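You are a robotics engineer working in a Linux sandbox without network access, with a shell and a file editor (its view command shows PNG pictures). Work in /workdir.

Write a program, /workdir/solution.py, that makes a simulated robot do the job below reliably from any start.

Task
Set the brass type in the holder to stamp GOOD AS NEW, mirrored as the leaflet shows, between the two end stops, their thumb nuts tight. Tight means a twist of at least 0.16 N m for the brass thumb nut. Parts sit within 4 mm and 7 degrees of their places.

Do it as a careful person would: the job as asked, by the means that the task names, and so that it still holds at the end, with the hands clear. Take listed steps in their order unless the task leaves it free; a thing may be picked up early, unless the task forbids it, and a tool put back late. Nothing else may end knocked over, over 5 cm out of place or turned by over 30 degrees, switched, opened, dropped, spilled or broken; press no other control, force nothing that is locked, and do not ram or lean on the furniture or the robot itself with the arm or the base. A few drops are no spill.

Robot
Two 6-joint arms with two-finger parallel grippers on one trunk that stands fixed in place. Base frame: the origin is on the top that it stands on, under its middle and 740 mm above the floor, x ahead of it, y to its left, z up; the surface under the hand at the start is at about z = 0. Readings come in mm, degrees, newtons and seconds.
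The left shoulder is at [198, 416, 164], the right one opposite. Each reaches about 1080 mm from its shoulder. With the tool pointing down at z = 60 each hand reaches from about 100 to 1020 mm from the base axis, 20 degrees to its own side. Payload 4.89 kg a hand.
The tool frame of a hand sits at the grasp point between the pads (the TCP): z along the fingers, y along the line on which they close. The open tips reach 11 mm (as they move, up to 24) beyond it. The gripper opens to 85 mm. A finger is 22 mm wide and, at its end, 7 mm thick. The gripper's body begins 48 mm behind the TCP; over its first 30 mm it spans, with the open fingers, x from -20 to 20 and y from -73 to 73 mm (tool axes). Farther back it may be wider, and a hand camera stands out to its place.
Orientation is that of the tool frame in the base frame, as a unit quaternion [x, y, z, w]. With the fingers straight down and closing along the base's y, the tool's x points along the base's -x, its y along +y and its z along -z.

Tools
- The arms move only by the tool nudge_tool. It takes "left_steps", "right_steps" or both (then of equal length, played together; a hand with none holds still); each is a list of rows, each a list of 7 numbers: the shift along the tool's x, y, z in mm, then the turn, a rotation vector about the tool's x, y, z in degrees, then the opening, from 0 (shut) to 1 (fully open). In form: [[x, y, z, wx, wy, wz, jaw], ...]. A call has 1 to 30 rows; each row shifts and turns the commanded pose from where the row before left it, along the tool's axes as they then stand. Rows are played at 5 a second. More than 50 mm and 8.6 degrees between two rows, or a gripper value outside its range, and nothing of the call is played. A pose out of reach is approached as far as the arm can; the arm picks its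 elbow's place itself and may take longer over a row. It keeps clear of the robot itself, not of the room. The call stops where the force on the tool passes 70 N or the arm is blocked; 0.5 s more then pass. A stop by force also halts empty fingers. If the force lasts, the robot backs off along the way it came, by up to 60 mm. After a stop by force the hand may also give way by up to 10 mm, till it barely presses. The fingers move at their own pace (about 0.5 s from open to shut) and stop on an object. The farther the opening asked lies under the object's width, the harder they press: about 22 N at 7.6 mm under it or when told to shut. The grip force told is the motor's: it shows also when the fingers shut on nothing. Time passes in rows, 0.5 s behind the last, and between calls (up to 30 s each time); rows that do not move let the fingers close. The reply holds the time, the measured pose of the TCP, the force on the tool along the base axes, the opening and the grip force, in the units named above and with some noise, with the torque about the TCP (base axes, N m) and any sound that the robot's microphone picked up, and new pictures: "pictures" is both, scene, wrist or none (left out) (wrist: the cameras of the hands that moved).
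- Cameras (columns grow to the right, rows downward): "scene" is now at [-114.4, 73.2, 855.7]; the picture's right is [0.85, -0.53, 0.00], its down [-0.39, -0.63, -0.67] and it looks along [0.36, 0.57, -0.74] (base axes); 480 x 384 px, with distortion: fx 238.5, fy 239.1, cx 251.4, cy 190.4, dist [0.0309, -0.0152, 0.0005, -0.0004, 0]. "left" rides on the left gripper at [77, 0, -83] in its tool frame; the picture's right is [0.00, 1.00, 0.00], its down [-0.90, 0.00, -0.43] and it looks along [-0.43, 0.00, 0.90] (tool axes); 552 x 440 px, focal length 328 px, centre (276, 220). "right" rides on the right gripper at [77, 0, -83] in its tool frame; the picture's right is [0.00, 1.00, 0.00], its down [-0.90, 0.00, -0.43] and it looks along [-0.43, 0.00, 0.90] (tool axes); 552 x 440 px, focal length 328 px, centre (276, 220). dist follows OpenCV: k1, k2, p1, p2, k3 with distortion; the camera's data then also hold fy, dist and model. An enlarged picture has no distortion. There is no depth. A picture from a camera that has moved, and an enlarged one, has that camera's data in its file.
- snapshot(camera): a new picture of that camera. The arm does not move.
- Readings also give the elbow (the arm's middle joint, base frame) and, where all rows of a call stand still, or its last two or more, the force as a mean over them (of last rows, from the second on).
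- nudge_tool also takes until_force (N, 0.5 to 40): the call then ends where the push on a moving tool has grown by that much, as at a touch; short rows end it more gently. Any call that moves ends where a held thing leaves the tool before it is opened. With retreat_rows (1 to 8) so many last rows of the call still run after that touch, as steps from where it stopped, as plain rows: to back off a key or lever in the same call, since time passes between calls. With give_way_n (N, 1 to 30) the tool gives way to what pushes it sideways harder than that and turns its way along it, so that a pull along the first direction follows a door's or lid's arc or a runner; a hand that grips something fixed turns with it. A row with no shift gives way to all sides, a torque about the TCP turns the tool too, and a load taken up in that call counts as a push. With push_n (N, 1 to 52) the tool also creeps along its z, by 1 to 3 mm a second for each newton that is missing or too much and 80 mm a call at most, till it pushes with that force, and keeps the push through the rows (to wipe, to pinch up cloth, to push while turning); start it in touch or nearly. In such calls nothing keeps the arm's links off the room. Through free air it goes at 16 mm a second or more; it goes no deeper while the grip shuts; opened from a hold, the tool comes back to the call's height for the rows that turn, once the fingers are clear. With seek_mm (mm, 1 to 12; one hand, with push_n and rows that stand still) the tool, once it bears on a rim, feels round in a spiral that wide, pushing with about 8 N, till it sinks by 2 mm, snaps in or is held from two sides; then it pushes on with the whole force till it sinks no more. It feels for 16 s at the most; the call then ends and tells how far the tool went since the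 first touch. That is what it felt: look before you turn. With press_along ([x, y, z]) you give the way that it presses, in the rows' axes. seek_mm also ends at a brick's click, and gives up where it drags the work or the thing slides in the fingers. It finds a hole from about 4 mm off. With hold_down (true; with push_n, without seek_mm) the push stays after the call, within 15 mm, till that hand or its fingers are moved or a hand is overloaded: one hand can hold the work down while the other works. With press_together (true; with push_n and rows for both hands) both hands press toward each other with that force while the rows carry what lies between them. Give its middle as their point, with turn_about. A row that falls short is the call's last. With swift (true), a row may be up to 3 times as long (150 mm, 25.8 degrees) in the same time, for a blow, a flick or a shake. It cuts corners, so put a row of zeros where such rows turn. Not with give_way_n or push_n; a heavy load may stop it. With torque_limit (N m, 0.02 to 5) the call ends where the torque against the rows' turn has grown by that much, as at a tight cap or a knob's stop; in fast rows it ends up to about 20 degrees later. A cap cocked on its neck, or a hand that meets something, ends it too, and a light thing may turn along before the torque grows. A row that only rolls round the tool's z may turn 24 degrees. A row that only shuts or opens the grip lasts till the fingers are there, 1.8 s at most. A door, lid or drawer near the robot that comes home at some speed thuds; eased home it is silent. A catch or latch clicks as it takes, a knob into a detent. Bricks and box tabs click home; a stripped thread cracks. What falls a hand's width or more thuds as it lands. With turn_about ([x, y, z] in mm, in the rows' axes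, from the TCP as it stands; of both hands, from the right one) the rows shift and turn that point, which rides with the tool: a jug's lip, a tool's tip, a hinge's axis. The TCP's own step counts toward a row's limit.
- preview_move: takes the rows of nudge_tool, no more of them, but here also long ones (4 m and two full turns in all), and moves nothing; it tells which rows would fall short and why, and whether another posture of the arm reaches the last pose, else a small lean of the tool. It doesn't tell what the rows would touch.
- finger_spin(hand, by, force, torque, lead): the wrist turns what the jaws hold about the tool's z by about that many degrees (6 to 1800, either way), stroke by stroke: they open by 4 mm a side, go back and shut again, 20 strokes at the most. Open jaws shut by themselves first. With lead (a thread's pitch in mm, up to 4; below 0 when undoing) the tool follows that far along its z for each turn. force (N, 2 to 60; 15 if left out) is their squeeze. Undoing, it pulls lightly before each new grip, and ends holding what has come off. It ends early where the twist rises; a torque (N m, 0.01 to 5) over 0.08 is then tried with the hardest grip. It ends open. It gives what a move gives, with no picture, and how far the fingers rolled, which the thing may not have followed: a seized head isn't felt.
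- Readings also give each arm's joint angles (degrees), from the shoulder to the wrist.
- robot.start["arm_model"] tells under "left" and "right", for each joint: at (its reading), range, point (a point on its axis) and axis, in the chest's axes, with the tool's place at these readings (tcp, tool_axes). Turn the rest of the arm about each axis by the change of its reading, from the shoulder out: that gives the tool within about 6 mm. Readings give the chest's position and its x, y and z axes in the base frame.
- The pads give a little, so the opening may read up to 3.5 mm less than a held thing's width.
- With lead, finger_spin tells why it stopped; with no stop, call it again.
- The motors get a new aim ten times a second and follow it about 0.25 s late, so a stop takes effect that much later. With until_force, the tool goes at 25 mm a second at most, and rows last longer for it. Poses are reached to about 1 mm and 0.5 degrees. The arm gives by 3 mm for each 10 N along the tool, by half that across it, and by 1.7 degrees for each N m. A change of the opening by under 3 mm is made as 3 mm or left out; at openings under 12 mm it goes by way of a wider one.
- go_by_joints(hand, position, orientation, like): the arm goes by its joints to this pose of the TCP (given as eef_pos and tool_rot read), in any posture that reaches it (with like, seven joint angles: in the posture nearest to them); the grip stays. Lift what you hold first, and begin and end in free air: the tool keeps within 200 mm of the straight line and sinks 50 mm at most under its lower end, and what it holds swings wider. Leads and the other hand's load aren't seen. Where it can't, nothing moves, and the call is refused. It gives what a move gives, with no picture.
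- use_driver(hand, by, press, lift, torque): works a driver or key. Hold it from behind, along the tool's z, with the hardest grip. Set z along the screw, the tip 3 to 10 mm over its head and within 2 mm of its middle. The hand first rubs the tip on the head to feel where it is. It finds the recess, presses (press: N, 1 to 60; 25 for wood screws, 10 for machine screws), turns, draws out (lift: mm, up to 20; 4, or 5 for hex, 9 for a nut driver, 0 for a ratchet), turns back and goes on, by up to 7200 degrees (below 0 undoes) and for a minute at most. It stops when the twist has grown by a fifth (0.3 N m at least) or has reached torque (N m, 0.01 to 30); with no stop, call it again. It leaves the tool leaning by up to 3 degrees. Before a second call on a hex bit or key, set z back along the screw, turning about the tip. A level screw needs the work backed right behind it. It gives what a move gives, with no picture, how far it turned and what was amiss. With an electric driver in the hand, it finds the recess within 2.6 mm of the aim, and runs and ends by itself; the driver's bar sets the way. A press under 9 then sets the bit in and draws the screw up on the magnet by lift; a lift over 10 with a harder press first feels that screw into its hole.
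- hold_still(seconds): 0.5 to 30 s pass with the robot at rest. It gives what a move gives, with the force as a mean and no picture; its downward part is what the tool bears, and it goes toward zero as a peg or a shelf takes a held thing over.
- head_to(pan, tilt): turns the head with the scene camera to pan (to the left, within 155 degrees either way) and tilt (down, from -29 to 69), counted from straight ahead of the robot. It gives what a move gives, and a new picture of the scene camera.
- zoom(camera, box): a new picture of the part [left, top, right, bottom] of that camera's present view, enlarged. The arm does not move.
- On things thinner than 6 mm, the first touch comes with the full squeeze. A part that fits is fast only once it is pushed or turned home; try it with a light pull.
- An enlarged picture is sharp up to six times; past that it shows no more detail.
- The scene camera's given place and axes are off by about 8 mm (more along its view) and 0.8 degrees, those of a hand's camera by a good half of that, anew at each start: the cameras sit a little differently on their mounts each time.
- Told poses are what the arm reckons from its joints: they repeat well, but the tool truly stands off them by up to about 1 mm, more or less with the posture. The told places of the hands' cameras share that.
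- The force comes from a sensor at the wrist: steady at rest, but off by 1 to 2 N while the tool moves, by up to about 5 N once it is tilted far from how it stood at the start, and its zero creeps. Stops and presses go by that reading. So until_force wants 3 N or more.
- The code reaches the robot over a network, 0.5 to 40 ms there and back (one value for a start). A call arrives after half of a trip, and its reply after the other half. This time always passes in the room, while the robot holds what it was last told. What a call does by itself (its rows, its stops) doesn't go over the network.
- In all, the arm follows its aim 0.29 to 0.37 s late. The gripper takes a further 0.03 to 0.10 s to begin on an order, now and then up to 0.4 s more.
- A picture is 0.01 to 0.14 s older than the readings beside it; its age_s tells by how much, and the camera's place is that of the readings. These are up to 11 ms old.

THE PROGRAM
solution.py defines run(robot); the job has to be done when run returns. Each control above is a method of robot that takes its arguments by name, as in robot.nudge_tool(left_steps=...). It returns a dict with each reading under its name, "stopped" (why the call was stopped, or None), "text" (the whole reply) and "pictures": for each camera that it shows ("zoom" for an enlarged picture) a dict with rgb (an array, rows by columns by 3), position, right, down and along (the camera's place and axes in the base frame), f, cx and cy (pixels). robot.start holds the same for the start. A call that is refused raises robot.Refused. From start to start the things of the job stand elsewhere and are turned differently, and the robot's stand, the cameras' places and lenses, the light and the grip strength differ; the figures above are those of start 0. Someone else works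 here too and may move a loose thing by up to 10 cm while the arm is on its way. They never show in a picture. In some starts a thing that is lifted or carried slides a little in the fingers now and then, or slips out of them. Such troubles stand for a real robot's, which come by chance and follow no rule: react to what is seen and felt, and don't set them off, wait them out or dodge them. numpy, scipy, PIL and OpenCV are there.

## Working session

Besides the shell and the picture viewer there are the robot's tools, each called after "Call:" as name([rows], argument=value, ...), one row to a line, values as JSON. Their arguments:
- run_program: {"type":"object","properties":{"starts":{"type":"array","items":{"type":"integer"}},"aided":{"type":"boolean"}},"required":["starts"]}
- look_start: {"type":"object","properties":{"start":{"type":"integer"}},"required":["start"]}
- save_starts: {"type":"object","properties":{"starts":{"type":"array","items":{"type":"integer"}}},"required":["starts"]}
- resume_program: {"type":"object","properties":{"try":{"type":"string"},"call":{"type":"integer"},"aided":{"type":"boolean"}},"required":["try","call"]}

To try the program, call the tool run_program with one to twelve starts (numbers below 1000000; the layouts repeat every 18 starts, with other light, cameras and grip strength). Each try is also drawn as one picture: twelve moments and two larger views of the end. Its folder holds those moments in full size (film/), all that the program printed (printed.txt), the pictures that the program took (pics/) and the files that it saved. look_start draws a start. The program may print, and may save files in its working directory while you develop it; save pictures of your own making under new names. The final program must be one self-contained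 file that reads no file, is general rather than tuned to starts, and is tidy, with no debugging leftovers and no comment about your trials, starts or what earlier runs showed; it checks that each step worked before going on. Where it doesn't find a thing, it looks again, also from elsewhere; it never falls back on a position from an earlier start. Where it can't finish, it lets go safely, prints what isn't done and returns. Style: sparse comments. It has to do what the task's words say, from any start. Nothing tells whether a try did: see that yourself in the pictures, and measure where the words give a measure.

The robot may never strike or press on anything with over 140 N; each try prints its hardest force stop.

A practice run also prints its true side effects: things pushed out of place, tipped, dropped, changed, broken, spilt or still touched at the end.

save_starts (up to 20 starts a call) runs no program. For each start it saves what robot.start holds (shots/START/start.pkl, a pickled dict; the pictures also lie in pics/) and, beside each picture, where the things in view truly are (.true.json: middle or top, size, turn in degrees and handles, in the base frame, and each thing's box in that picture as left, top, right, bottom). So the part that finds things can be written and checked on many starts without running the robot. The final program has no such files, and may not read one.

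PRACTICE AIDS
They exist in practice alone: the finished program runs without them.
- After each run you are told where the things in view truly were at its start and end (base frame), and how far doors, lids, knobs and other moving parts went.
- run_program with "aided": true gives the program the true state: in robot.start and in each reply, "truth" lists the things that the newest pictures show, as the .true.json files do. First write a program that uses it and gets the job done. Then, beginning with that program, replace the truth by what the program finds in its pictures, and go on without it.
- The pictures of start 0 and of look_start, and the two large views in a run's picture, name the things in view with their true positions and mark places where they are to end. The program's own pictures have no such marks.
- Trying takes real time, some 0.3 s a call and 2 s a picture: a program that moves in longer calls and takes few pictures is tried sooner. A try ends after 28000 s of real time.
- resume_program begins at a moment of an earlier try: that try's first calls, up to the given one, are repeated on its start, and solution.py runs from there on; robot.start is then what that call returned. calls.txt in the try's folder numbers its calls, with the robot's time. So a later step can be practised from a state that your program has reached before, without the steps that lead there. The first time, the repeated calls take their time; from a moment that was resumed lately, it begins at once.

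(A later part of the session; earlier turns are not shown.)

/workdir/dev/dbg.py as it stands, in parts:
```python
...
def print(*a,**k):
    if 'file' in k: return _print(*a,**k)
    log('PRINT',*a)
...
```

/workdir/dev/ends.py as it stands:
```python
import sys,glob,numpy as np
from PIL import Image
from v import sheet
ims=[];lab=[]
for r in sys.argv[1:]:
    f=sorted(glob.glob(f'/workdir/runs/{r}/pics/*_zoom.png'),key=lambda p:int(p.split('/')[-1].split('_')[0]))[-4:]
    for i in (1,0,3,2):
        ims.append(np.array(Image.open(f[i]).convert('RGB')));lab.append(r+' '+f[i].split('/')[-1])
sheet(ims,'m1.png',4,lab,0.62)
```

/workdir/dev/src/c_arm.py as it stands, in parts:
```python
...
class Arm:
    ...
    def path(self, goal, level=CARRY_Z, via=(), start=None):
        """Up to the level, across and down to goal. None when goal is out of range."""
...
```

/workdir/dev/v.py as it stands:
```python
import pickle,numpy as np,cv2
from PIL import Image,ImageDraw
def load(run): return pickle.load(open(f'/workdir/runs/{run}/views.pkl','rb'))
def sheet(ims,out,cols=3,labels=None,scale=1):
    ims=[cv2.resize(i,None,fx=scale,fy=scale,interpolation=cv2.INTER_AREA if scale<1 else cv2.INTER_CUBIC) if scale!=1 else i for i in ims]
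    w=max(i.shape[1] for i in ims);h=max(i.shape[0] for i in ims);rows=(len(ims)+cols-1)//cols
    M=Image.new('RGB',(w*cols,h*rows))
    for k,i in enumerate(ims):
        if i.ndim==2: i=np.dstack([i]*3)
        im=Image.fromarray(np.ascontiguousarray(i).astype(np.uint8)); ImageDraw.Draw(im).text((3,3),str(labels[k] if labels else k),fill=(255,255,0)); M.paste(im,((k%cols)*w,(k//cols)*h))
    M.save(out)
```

```bash
cd /workdir; cmp solution.py dev/final_060.py && echo final; ls runs/062_start202/film runs/058_start202/film runs/058_start198/film; ls shots | head -30; for s in $(ls shots); do python3 - <<EOF
import json,glob
for f in glob.glob('/workdir/shots/$s/pics/*scene*.true.json'):
    d=json.load(open(f)); d=d if isinstance(d,list) else d.get('things',d)
    print($s,[ (t.get('middle'),t.get('size')) for t in d if 'leaflet' in str(t.get('name'))])
EOF
done 2>&1 | sort -n | head -24
```

```text
final
runs/058_start198/film:
00_0s.png
01_34s.png
02_69s.png
03_106s.png
04_177s.png
05_365s.png
06_515s.png
07_717s.png
08_986s.png
09_1156s.png
10_1378s.png
11_1542s.png

runs/058_start202/film:
00_0s.png
01_46s.png
02_95s.png
03_174s.png
04_280s.png
05_481s.png
06_729s.png
07_903s.png
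08_1121s.png
09_1481s.png
10_1844s.png
11_2271s.png

runs/062_start202/film:
00_1215s.png
01_1215s.png
02_1283s.png
03_1283s.png
04_1352s.png
05_1352s.png
06_1425s.png
07_1425s.png
08_1501s.png
09_1501s.png
10_1505s.png
11_1505s.png
0
1
10
11
12
13
14
15
16
17
184
2
3
4
5
6
7
8
9
0 [(None, [420.0, 193.0, 265.0])]
1 [(None, [420.0, 193.0, 265.0])]
2 [(None, [420.0, 193.0, 265.0])]
3 [(None, [420.0, 193.0, 265.0])]
4 [(None, [420.0, 193.0, 265.0])]
5 [(None, [420.0, 193.0, 265.0])]
6 [(None, [420.0, 193.0, 265.0])]
7 [(None, [420.0, 193.0, 265.0])]
8 [(None, [420.0, 193.0, 265.0])]
9 [(None, [420.0, 193.0, 265.0])]
10 [(None, [420.0, 193.0, 265.0])]
11 [(None, [420.0, 193.0, 265.0])]
12 [(None, [420.0, 193.0, 265.0])]
13 [(None, [420.0, 193.0, 265.0])]
14 []
15 []
16 [(None, [420.0, 193.0, 265.0])]
17 [(None, [420.0, 193.0, 265.0]), (None, [420.0, 193.0, 265.0])]
184 [(None, [420.0, 193.0, 265.0])]
```

View /workdir/runs/062_start202/film.png

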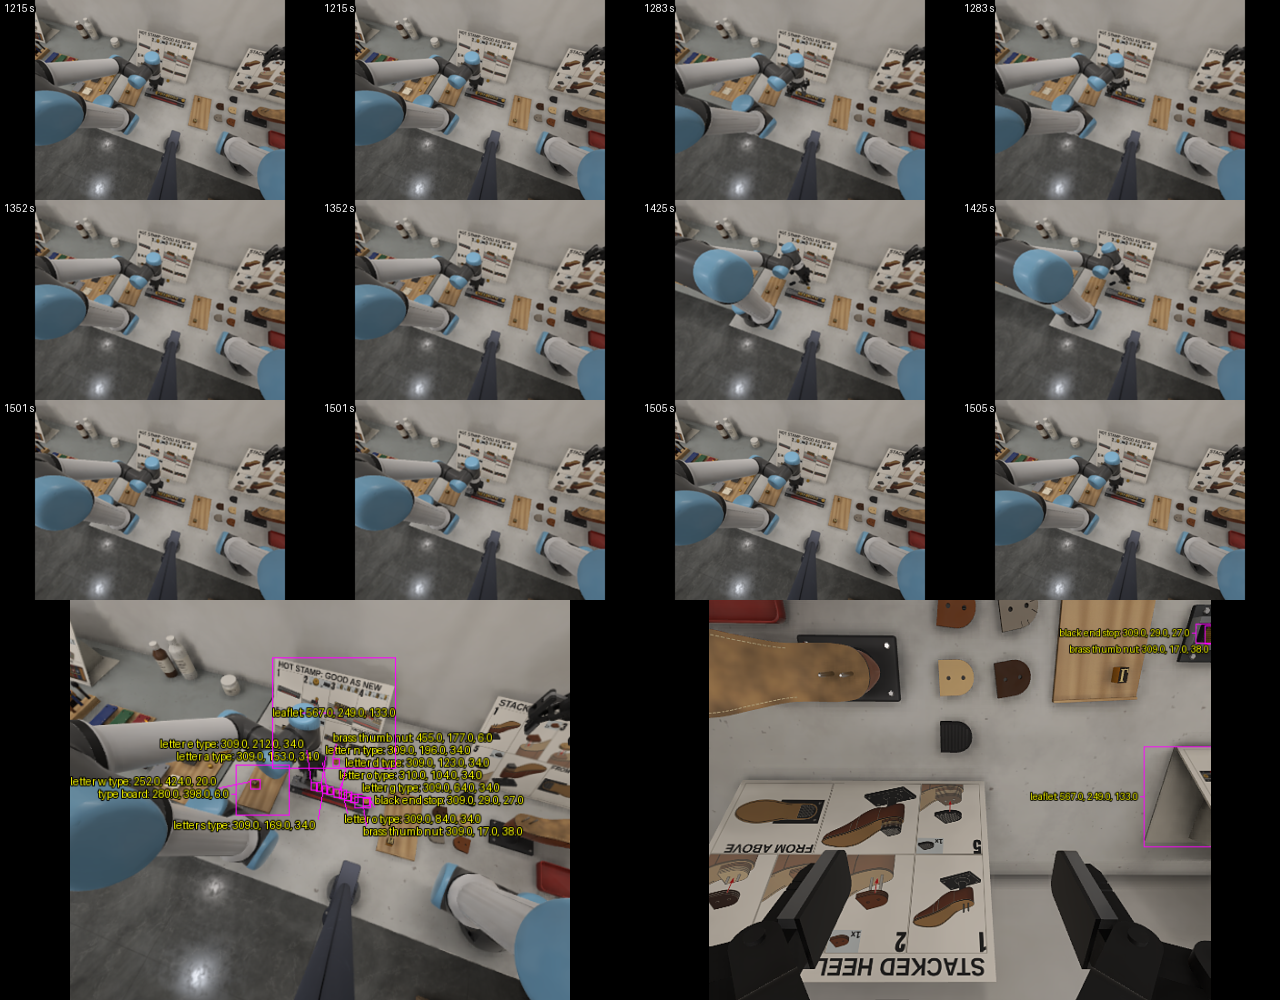

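```bash
cd /workdir; python3 - <<'EOF'
import glob,numpy as np,sys
from PIL import Image
sys.path.insert(0,'dev')
from v import sheet
ims=[];lab=[]
for f in sorted(glob.glob('runs/058_start202/film/*.png')):
    im=Image.open(f).convert('RGB'); w,h=im.size
    c=im.crop((int(w*.36),int(h*.08),int(w*.72),int(h*.55))).resize((340,355),Image.BICUBIC)
    ims.append(np.array(c)); lab.append(f.split('/')[-1])
sheet(ims,'dev/m1.png',4,lab,1)
EOF
python3 - <<'EOF'
import json,glob
for s in (0,4,184,1,7):
  for f in glob.glob(f'/workdir/shots/{s}/pics/*scene*.true.json'):
    d=json.load(open(f)); d=d if isinstance(d,list) else d.get('things',d)
    print(s,[t for t in d if 'leaflet' in str(t.get('name'))])
EOF
grep -n "nut(" runs/058_start202/log.txt | head -3 | cut -c1-900
```

```text
0 [{'name': 'leaflet', 'centre': [583.0, -40.0, 133.0], 'size': [420.0, 193.0, 265.0], 'yaw': -90.0, 'tilt': 0, 'foot_top_z': [0.0, 265.0], 'box': [370, 202, 505, 384]}]
4 [{'name': 'leaflet', 'centre': [549.0, 249.0, 133.0], 'size': [420.0, 193.0, 265.0], 'yaw': -90.0, 'tilt': 0, 'foot_top_z': [0.0, 265.0], 'box': [162, 80, 271, 164]}]
184 [{'name': 'leaflet', 'centre': [549.0, 249.0, 133.0], 'size': [420.0, 193.0, 265.0], 'yaw': -90.0, 'tilt': 0, 'foot_top_z': [0.0, 265.0], 'box': [176, 93, 271, 167]}]
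1 [{'name': 'leaflet', 'centre': [607.0, 228.0, 133.0], 'size': [420.0, 193.0, 265.0], 'yaw': -93.0, 'tilt': 0, 'foot_top_z': [0.0, 265.0], 'box': [237, 59, 369, 179]}]
7 [{'name': 'leaflet', 'centre': [568.0, 138.0, 133.0], 'size': [420.0, 193.0, 265.0], 'yaw': -92.0, 'tilt': 0, 'foot_top_z': [0.0, 265.0], 'box': [218, 105, 329, 196]}]
7:  72 survey space(202.0,66.9,9.5|58 h19 s0.95)2 O(210.7,-160.8,19.7|-140 h23 s0.92)1 M(201.7,-98.1,19.8|3 h23 s0.89)2 S(312.3,-146.9,19.9|1 h23 s0.75)3 E(258.3,-149.5,19.7|1 h23 s0.69)3 L(363.5,-90.4,19.7|3 h23 s0.83)4 D(256.1,-94.7,20.5|3 h23 s0.75)4 stop(416.9,26.1,5.8|2 h11 s0.75)2 nut(405.6,220.6,5.6|-54 h11 s0.88)5 space(551.6,265.8,9.7|-269 h19 s0.48)1 O(306.8,426.4,19.7|-178 h23 s0.93)4 W(253.0,424.0,19.6|2 h23 s0.88)4 space(434.6,493.5,9.4|71 h19 s0.97)2 nut(400.4,121.0,5.3|78 h11 s0.94)6 stop(391.5,282.6,4.1|-132 h11 s0.92)4 G(245.7,352.1,19.7|-34 h23 s0.85)4 stop(336.9,121.0,18.2|-181 h21 s0.48)1 A(216.9,422.1,19.3|-79 h23 s0.69)2 N(201.0,368.7,19.7|2 h23 s0.49)2 I(309.1,373.2,19.5|6 h23 s0.57)4
20: 106 look v40 nut(405.6,220.6,5.6|-54 h11 s0.88) -> nut(404.6,220.5,6.4|-0 h11 s0.83)
25: 144 locate v50-53 [354.1  46.6  14. ] nut(353.6,46.6,10.2|-211 h20 s0.90) tilt 26
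```

View /workdir/dev/m1.png

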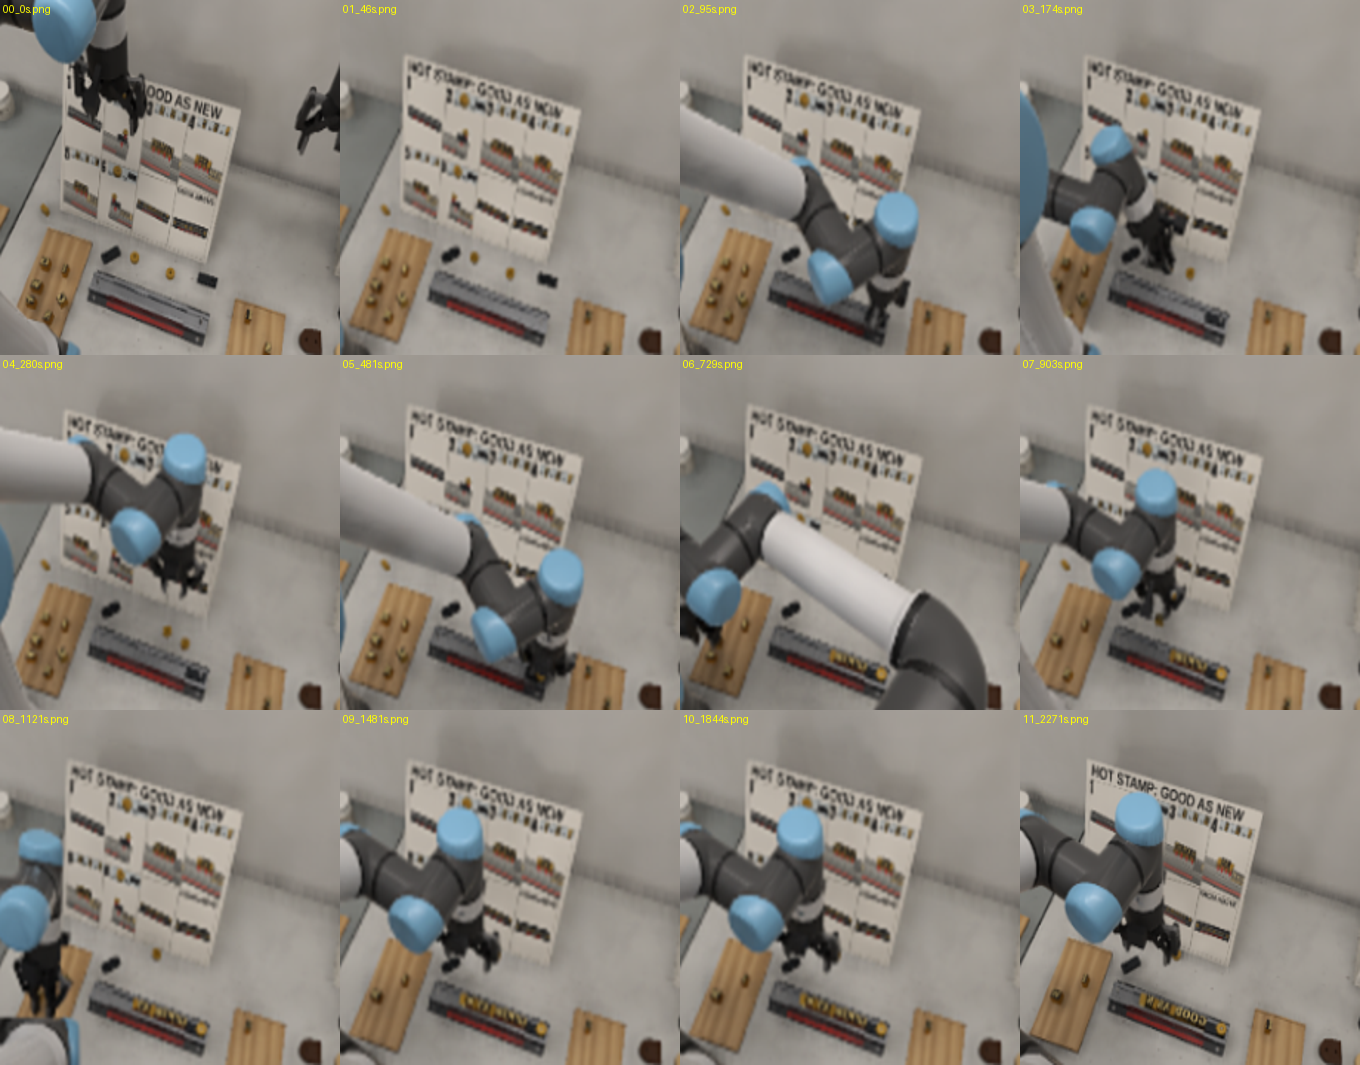

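```bash
cd /workdir; awk '$1>=170 && $1<=490' runs/058_start202/log.txt | cut -c1-170
```

```text
 179 released (390.1,181.5,28.8|-90,25.7)
 180 plan left  (399.8,120.2,26.8|192,0.0) 35.3 -> (310.1,16.9,59.8|-90,0.0) 
 184 look v57 nut(399.8,120.2,6.9|-168 h11 s1.00) -> nut(399.0,120.0,7.2|-168 h11 s0.89)
 184 plan left  (399.0,120.0,26.8|192,0.0) 35.3 -> (310.1,16.9,59.8|-90,0.0) 
 189 took v58 22.2 [ 0.3 -0.  21.1] s0.84 [ 0.5 -0.   0.3]
 193 STOP stopped in row 7 (left hand): the held thing left the tool; the commanded pose is now the measured one
 193 PRINT the nut slipped out of the fingers
 202 search nut [366.4  43.6  72.1] -> nut(378.1,74.1,5.7|-36 h11 s1.00)
 202 plan left  (390.0,176.0,26.8|192,0.0) 35.3 -> (310.1,16.9,59.8|-90,0.0) 
 209 look v67 nut(390.0,176.0,5.6|-168 h11 s0.89) -> nut(390.0,175.4,6.6|-0 h11 s0.83)
 209 plan left  (390.0,175.4,26.8|180,0.0) 35.3 -> (310.1,16.9,59.8|-90,0.0) 
 214 took v68 22.6 [ 0.4 -0.  21. ] s0.82 [-0.1  0.1  0.5]
 219 held [ 1.  0. 20.] s0.95 [ 0.5  0.  -1.  -0.  -0.3 -0. ]
 219 holder v69 [309.1 149.7   0. ] 0.1 share 0.96 [0.  0.2 0.1 0.1]
 224 lower 5.0 [0.6 0.8 5. ] [ 0.3 -0.8  1. ]
 229 STOP stopped in row 3 (left hand): it sank and bears again, or is held from two sides; the commanded pose is now the measured one
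 229 seek [309.   15.8  59.3]
 233 PRINT the nut does not take the thread this way up
 242 released (390.6,126.1,26.1|-90,0.3)
 244 plan left  (390.5,135.2,27.4|90,-25.0) 35.3 -> (440.0,170.1,26.3|270,55.0) DETOUR
 273 locate v72-75 [390.6 125.7   5.9] nut(390.7,125.5,5.6|-240 h11 s0.96) tilt 0
 273 locate v72-75 [390.7 125.5   5.6] space(390.5,125.5,7.8|-70 h22 s0.26) tilt 68
 273 look v75 nut(390.6,125.0,5.5|-180 h11 s1.00) -> nut(390.7,125.5,5.6|-60 h11 s1.00)
 273 plan left  (381.9,130.7,27.5|150,-25.0) 35.3 -> (440.0,170.1,26.3|270,55.0) DETOUR
 273 plan left  (381.9,130.7,27.5|150,-25.0) 35.3 -> (440.0,170.1,26.3|270,55.0) DETOUR
 285 look v76 nut(390.7,125.5,5.6|-60 h11 s1.00) -> nut(390.6,125.5,6.0|-60 h11 s1.00)
 285 plan left  (382.9,130.0,27.5|150,-25.0) 35.3 -> (440.0,169.9,24.9|270,55.0) DETOUR
 291 took v77 23.0 [ 0.9 -0.  23.4] s0.99 [-0.6  0.5  0.3]
 303 released (440.2,170.2,35.8|-90,55.0)
 304 plan left  (440.4,146.5,29.8|-90,0.0) 35.3 -> (390.1,112.7,24.9|90,55.0) DETOUR
 321 locate v80-83 [440.4 150.5  11.7] nut(442.0,153.5,11.5|-93 h23 s0.90) tilt 90
 321 locate v80-83 [442.  153.5  11.5] space(444.1,153.3,11.6|-6 h22 s0.38) tilt 89
 321 look v83 nut(440.4,150.5,11.7|-1 h23 s1.00) -> nut(442.0,153.5,11.5|-93 h23 s1.00)
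 321 plan left  (441.8,149.5,29.7|267,0.0) 35.3 -> (390.1,112.7,24.9|90,55.0) DETOUR
 321 plan left  (441.8,149.5,29.7|267,0.0) 35.3 -> (390.1,112.7,24.9|90,55.0) DETOUR
 342 look v84 nut(442.0,153.5,11.5|-93 h23 s1.00) -> nut(442.0,153.3,11.8|-93 h23 s1.00)
 342 plan left  (441.8,149.3,29.9|267,0.0) 35.3 -> (390.1,112.7,24.9|90,55.0) DETOUR
 348 took v85 23.0 [-4.2  0.  18.6] s0.93 [-0.1 -0.1  0.3]
 349 STOP stopped in row 4 (left hand): the held thing left the tool; the commanded pose is now the measured one
 349 PRINT the nut slipped out of the fingers
 360 search nut [441.7 153.3  73.1] -> nut(455.5,176.4,5.6|78 h11 s1.00)
 360 plan left  (379.0,73.5,26.8|168,0.0) 35.3 -> (310.1,16.9,59.8|-90,0.0) 
 369 look v94 nut(379.0,73.5,5.6|-12 h11 s0.85) -> nut(378.1,73.6,6.4|-252 h11 s0.84)
 369 plan left  (378.1,73.6,26.8|168,0.0) 35.3 -> (310.1,16.9,59.8|-90,0.0) 
 375 took v95 22.6 [ 0.1  0.  21.7] s0.90 [ 0.1 -0.1  0.3]
 380 held [ 0.6  0.  20.5] s0.89 [ 0.5  0.  -1.2 -0.   0.  -0. ]
 380 holder v96 [309.1 149.7   0. ] 0.1 share 0.94 [-0.1 -0.  -0.   0. ]
 384 lower 4.8 [-0.1  0.   4.8] [-0.2 -1.6 -0.1]
 390 STOP stopped in row 3 (left hand): it sank and bears again, or is held from two sides; the commanded pose is now the measured one
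 390 seek [308.7  16.3  66. ]
```

Call:
run_program(starts=[215,216,217,218,219,220])

```text
start 215: the program ran to its end; ended at 950 s after 573 calls; force stops 0; side effects: none; picture: runs/063_start215/film.png
truly, at the start (base frame, mm): letter g type middle [238.0, 343.0, 20.0], turned 0.0 degrees; letter o type middle [245.0, -193.0, 20.0], turned -83.0 degrees; letter o type middle [270.0, 403.0, 20.0], turned -63.0 degrees; letter d type middle [292.0, -133.0, 20.0], turned -83.0 degrees; blank type space middle [293.0, -8.0, 18.0], turned 26.0 degrees; letter a type middle [175.0, 353.0, 20.0], turned -63.0 degrees; letter s type middle [352.0, -181.0, 20.0], turned -83.0 degrees; blank type space middle [186.0, 152.0, 10.0], turned 41.0 degrees; letter n type middle [199.0, 305.0, 20.0], turned -63.0 degrees; letter e type middle [299.0, -187.0, 20.0], turned -83.0 degrees; letter w type middle [223.0, 378.0, 20.0], turned -63.0 degrees; black end stop middle [427.0, 110.0, 6.0], turned -73.0 degrees; black end stop middle [342.0, 194.0, 6.0], turned 77.0 degrees; brass thumb nut middle [331.0, 61.0, 6.0], turned -110.0 degrees; brass thumb nut middle [346.0, 109.0, 6.0], turned 112.0 degrees; leaflet middle [582.0, 143.0, 133.0], turned -89.0 degrees
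truly, at the end (base frame, mm): letter g type middle [259.0, 15.0, 34.0], turned -90.0 degrees; letter o type middle [259.0, 34.0, 34.0], turned -90.0 degrees; letter o type middle [259.0, 54.0, 34.0], turned -90.0 degrees; letter d type middle [259.0, 73.0, 34.0], turned -90.0 degrees; blank type space middle [259.0, 131.0, 32.0], turned 90.0 degrees; letter a type middle [259.0, 103.0, 34.0], turned -90.0 degrees; letter s type middle [259.0, 118.0, 34.0], turned -90.0 degrees; blank type space middle [259.0, 88.0, 32.0], turned 90.0 degrees; letter n type middle [259.0, 146.0, 34.0], turned -90.0 degrees; letter e type middle [259.0, 161.0, 34.0], turned -91.0 degrees; letter w type middle [259.0, 181.0, 34.0], turned -90.0 degrees; black end stop middle [259.0, 220.0, 28.0], turned 90.0 degrees; black end stop middle [259.0, -20.0, 27.0], turned -90.0 degrees; brass thumb nut middle [259.0, -33.0, 38.0], turned -42.0 degrees; brass thumb nut middle [259.0, 233.0, 38.0], turned 150.0 degrees; letter l type middle [400.0, -120.0, 20.0], turned -83.0 degrees

start 216: the program ran to its end; ended at 912 s after 544 calls; force stops 0; side effects: none; picture: runs/063_start216/film.png
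truly, at the start (base frame, mm): letter g type middle [169.0, 789.0, 20.0], turned -104.0 degrees; letter o type middle [246.0, 329.0, 20.0], turned -95.0 degrees; letter o type middle [210.0, 873.0, 20.0], turned -77.0 degrees; letter d type middle [314.0, 387.0, 20.0], turned 144.0 degrees; blank type space middle [163.0, 686.0, 10.0], turned 113.0 degrees; letter a type middle [105.0, 848.0, 20.0], turned -77.0 degrees; letter s type middle [354.0, 319.0, 20.0], turned -95.0 degrees; blank type space middle [331.0, 664.0, 10.0], turned 149.0 degrees; letter n type middle [118.0, 796.0, 20.0], turned -77.0 degrees; letter e type middle [300.0, 324.0, 20.0], turned -95.0 degrees; letter w type middle [158.0, 861.0, 20.0], turned -77.0 degrees; black end stop middle [361.0, 748.0, 6.0], turned 92.0 degrees; brass thumb nut middle [367.0, 538.0, 6.0], turned -95.0 degrees; brass thumb nut middle [347.0, 619.0, 6.0], turned 45.0 degrees; leaflet middle [583.0, -40.0, 133.0], turned -90.0 degrees; black rubber heel tip middle [409.0, 121.0, 5.0], turned -90.0 degrees
truly, at the end (base frame, mm): letter g type middle [259.0, 514.0, 34.0], turned -90.0 degrees; letter o type middle [260.0, 554.0, 34.0], turned -90.0 degrees; letter o type middle [259.0, 534.0, 34.0], turned -90.0 degrees; letter d type middle [259.0, 573.0, 34.0], turned -90.0 degrees; blank type space middle [259.0, 588.0, 32.0], turned 90.0 degrees; letter a type middle [259.0, 603.0, 34.0], turned -90.0 degrees; letter s type middle [260.0, 618.0, 34.0], turned -90.0 degrees; blank type space middle [259.0, 631.0, 32.0], turned -90.0 degrees; letter n type middle [259.0, 646.0, 34.0], turned -90.0 degrees; letter e type middle [259.0, 661.0, 34.0], turned -90.0 degrees; letter w type middle [259.0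, 681.0, 34.0], turned -90.0 degrees; black end stop middle [259.0, 480.0, 28.0], turned -90.0 degrees; black end stop middle [259.0, 720.0, 28.0], turned 90.0 degrees; brass thumb nut middle [259.0, 733.0, 38.0], turned -54.0 degrees; brass thumb nut middle [259.0, 467.0, 38.0], turned 34.0 degrees; letter m type middle [251.0, 383.0, 20.0], turned -95.0 degrees
no hand gets at the space at [331. 664.  10.]

start 217: the program ran to its end; ended at 883 s after 503 calls; force stops 0; side effects: none; picture: runs/063_start217/film.png
truly, at the start (base frame, mm): letter g type middle [321.0, 410.0, 20.0], turned -78.0 degrees; letter o type middle [193.0, -152.0, 20.0], turned -84.0 degrees; letter d type middle [260.0, -105.0, 20.0], turned -66.0 degrees; letter s type middle [301.0, -140.0, 20.0], turned -84.0 degrees; letter e type middle [247.0, -146.0, 20.0], turned -84.0 degrees; black end stop middle [453.0, -13.0, 6.0], turned 9.0 degrees; black end stop middle [401.0, 225.0, 6.0], turned 116.0 degrees; brass thumb nut middle [448.0, 104.0, 6.0], turned -82.0 degrees; brass thumb nut middle [391.0, 74.0, 6.0], turned 97.0 degrees; leaflet middle [607.0, 228.0, 133.0], turned -93.0 degrees; type board middle [342.0, 442.0, 6.0], turned -78.0 degrees; black rubber heel tip middle [459.0, -329.0, 5.0], turned -90.0 degrees; letter l type middle [348.0, -80.0, 20.0], turned -84.0 degrees; dark heel lift middle [369.0, -244.0, 5.0], turned -80.0 degrees; leaflet middle [633.0, -490.0, 133.0], turned -90.0 degrees; crack filler jar middle [669.0, 750.0, 30.0], turned -64.0 degrees
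truly, at the end (base frame, mm): letter g type middle [309.0, 64.0, 34.0], turned -90.0 degrees; letter o type middle [309.0, 104.0, 34.0], turned -90.0 degrees; letter o type middle [309.0, 84.0, 34.0], turned 90.0 degrees; letter d type middle [309.0, 123.0, 34.0], turned -89.0 degrees; blank type space middle [309.0, 182.0, 32.0], turned -90.0 degrees; letter a type middle [309.0, 154.0, 34.0], turned -90.0 degrees; letter s type middle [309.0, 169.0, 34.0], turned -90.0 degrees; blank type space middle [309.0, 139.0, 32.0], turned -90.0 degrees; letter n type middle [309.0, 196.0, 34.0], turned -90.0 degrees; letter w type middle [309.0, 231.0, 34.0], turned -90.0 degrees; black end stop middle [309.0, 30.0, 27.0], turned -90.0 degrees; black end stop middle [309.0, 271.0, 27.0], turned 90.0 degrees; brass thumb nut middle [309.0, 283.0, 38.0], turned -3.0 degrees; brass thumb nut middle [309.0, 17.0, 38.0], turned 176.0 degrees; letter l type middle [348.0, -80.0, 20.0], turned -84.0 degrees; type board middle [271.0, -116.0, 6.0], turned -84.0 degrees

start 218: the program ran to its end; ended at 858 s after 499 calls; force stops 0; side effects: none; picture: runs/063_start218/film.png
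truly, at the start (base frame, mm): letter g type middle [275.0, 330.0, 20.0], turned -87.0 degrees; letter o type middle [187.0, -163.0, 20.0], turned -36.0 degrees; letter o type middle [326.0, 387.0, 20.0], turned -87.0 degrees; letter d type middle [250.0, -105.0, 20.0], turned -99.0 degrees; blank type space middle [410.0, 131.0, 10.0], turned 6.0 degrees; letter a type middle [218.0, 381.0, 20.0], turned -87.0 degrees; letter s type middle [295.0, -167.0, 20.0], turned -99.0 degrees; blank type space middle [396.0, 43.0, 10.0], turned -168.0 degrees; letter n type middle [221.0, 327.0, 20.0], turned -87.0 degrees; letter e type middle [241.0, -158.0, 20.0], turned -99.0 degrees; letter w type middle [272.0, 384.0, 20.0], turned -87.0 degrees; black end stop middle [358.0, -17.0, 6.0], turned 18.0 degrees; black end stop middle [397.0, 227.0, 6.0], turned 66.0 degrees; brass thumb nut middle [346.0, 58.0, 6.0], turned 28.0 degrees; brass thumb nut middle [332.0, 152.0, 6.0], turned -83.0 degrees; leaflet middle [583.0, 100.0, 133.0], turned -90.0 degrees
truly, at the end (base frame, mm): letter g type middle [259.0, 14.0, 34.0], turned -90.0 degrees; letter o type middle [259.0, 34.0, 34.0], turned 90.0 degrees; letter o type middle [259.0, 54.0, 34.0], turned -90.0 degrees; letter d type middle [259.0, 73.0, 34.0], turned -90.0 degrees; blank type space middle [259.0, 88.0, 32.0], turned 90.0 degrees; letter a type middle [259.0, 103.0, 34.0], turned -90.0 degrees; letter s type middle [259.0, 118.0, 34.0], turned -90.0 degrees; blank type space middle [259.0, 131.0, 32.0], turned -90.0 degrees; letter n type middle [259.0, 146.0, 34.0], turned -90.0 degrees; letter e type middle [259.0, 162.0, 34.0], turned -90.0 degrees; letter w type middle [259.0, 181.0, 34.0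], turned -90.0 degrees; black end stop middle [259.0, -20.0, 27.0], turned -90.0 degrees; black end stop middle [259.0, 220.0, 27.0], turned 90.0 degrees; brass thumb nut middle [259.0, 233.0, 38.0], turned 77.0 degrees; brass thumb nut middle [259.0, -33.0, 38.0], turned -15.0 degrees; letter l type middle [356.0, -121.0, 20.0], turned -99.0 degrees

start 219: the program ran to its end; ended at 1004 s after 601 calls; force stops 0; side effects: none; picture: runs/063_start219/film.png
truly, at the start (base frame, mm): letter g type middle [255.0, 364.0, 20.0], turned -76.0 degrees; letter o type middle [147.0, -181.0, 20.0], turned -95.0 degrees; letter d type middle [206.0, -132.0, 20.0], turned -95.0 degrees; letter s type middle [255.0, -190.0, 20.0], turned -95.0 degrees; letter e type middle [201.0, -185.0, 20.0], turned -95.0 degrees; black end stop middle [416.0, -4.0, 6.0], turned -111.0 degrees; black end stop middle [379.0, 224.0, 6.0], turned 75.0 degrees; brass thumb nut middle [398.0, 77.0, 6.0], turned -88.0 degrees; brass thumb nut middle [360.0, 136.0, 6.0], turned -117.0 degrees; leaflet middle [585.0, 121.0, 133.0], turned -90.0 degrees; letter l type middle [313.0, -141.0, 20.0], turned -95.0 degrees; black rubber heel tip middle [409.0, -379.0, 5.0], turned -90.0 degrees; dark heel lift middle [319.0, -294.0, 5.0], turned -80.0 degrees; leaflet middle [583.0, -540.0, 133.0], turned -90.0 degrees
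truly, at the end (base frame, mm): letter g type middle [259.0, 14.0, 34.0], turned -90.0 degrees; letter o type middle [259.0, 34.0, 34.0], turned -90.0 degrees; letter o type middle [259.0, 54.0, 34.0], turned -90.0 degrees; letter d type middle [259.0, 73.0, 34.0], turned -90.0 degrees; blank type space middle [259.0, 132.0, 32.0], turned 90.0 degrees; letter a type middle [259.0, 103.0, 34.0], turned -90.0 degrees; letter s type middle [259.0, 119.0, 34.0], turned -90.0 degrees; blank type space middle [259.0, 89.0, 32.0], turned 90.0 degrees; letter n type middle [259.0, 146.0, 34.0], turned -90.0 degrees; letter e type middle [259.0, 161.0, 34.0], turned -90.0 degrees; letter w type middle [259.0, 181.0, 34.0], turned -90.0 degrees; black end stop middle [259.0, -20.0, 28.0], turned -91.0 degrees; black end stop middle [259.0, 220.0, 27.0], turned 90.0 degrees; brass thumb nut middle [259.0, 233.0, 38.0], turned -26.0 degrees; brass thumb nut middle [259.0, -33.0, 38.0], turned -53.0 degrees; letter l type middle [313.0, -141.0, 20.0], turned -95.0 degrees
the A slipped out of the fingers
the A slipped out of the fingers

start 220: the program ran to its end; ended at 938 s after 535 calls; force stops 0; side effects: none; picture: runs/063_start220/film.png
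truly, at the start (base frame, mm): letter g type middle [245.0, 352.0, 20.0], turned -124.0 degrees; letter o type middle [209.0, -161.0, 20.0], turned 130.0 degrees; letter o type middle [306.0, 427.0, 20.0], turned -88.0 degrees; letter d type middle [254.0, -96.0, 20.0], turned -87.0 degrees; blank type space middle [434.0, 493.0, 10.0], turned 159.0 degrees; letter a type middle [216.0, 422.0, 20.0], turned -170.0 degrees; letter s type middle [311.0, -147.0, 20.0], turned -87.0 degrees; blank type space middle [201.0, 67.0, 10.0], turned -31.0 degrees; letter n type middle [201.0, 368.0, 20.0], turned -88.0 degrees; letter e type middle [257.0, -149.0, 20.0], turned -87.0 degrees; letter w type middle [252.0, 424.0, 20.0], turned -88.0 degrees; black end stop middle [416.0, 25.0, 6.0], turned -88.0 degrees; black end stop middle [390.0, 282.0, 6.0], turned 138.0 degrees; brass thumb nut middle [399.0, 120.0, 6.0], turned -21.0 degrees; brass thumb nut middle [405.0, 221.0, 6.0], turned 14.0 degrees; leaflet middle [549.0, 249.0, 133.0], turned -90.0 degrees
truly, at the end (base frame, mm): letter g type middle [309.0, 64.0, 34.0], turned -90.0 degrees; letter o type middle [309.0, 104.0, 34.0], turned -90.0 degrees; letter o type middle [309.0, 84.0, 34.0], turned -90.0 degrees; letter d type middle [309.0, 123.0, 34.0], turned -90.0 degrees; blank type space middle [309.0, 182.0, 32.0], turned 90.0 degrees; letter a type middle [309.0, 153.0, 34.0], turned -90.0 degrees; letter s type middle [309.0, 169.0, 34.0], turned -90.0 degrees; blank type space middle [309.0, 138.0, 32.0], turned 90.0 degrees; letter n type middle [309.0, 196.0, 34.0], turned -90.0 degrees; letter e type middle [309.0, 211.0, 34.0], turned -90.0 degrees; letter w type middle [309.0, 231.0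, 34.0], turned -90.0 degrees; black end stop middle [309.0, 30.0, 28.0], turned -90.0 degrees; black end stop middle [309.0, 270.0, 28.0], turned 90.0 degrees; brass thumb nut middle [309.0, 17.0, 38.0], turned 42.0 degrees; brass thumb nut middle [309.0, 283.0, 38.0], turned 89.0 degrees; letter l type middle [362.0, -90.0, 20.0], turned -87.0 degrees
```

```bash
cd /workdir/dev; python3 ends.py 063_start217; cmp ../solution.py final_060.py && cmp ../solution.py ../runs/063_start217/solution.py && echo "final build in place"; grep -c "#" ../solution.py; grep -n -i "truth\|debug\|start[0-9]\|trial" ../solution.py; cat ../runs/06[013]_start*/printed.txt | grep -v '^$' | sort | uniq -c
```

```text
final build in place
12
      1 no hand gets at the space at [331. 664.  10.]
      2 the A sits askew in the fingers
      2 the A slipped out of the fingers
      1 the D slipped out of the fingers
      1 the G slipped out of the fingers
      1 the N slipped out of the fingers
      1 the O has been moved
      1 the O slipped out of the fingers
      1 the left arm does not reach the place of the nut
      1 the nut slipped out of the fingers
```

View /workdir/dev/m1.png

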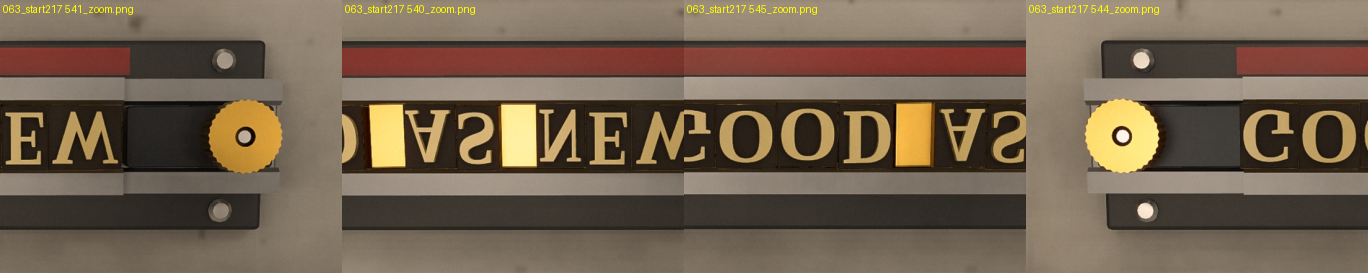

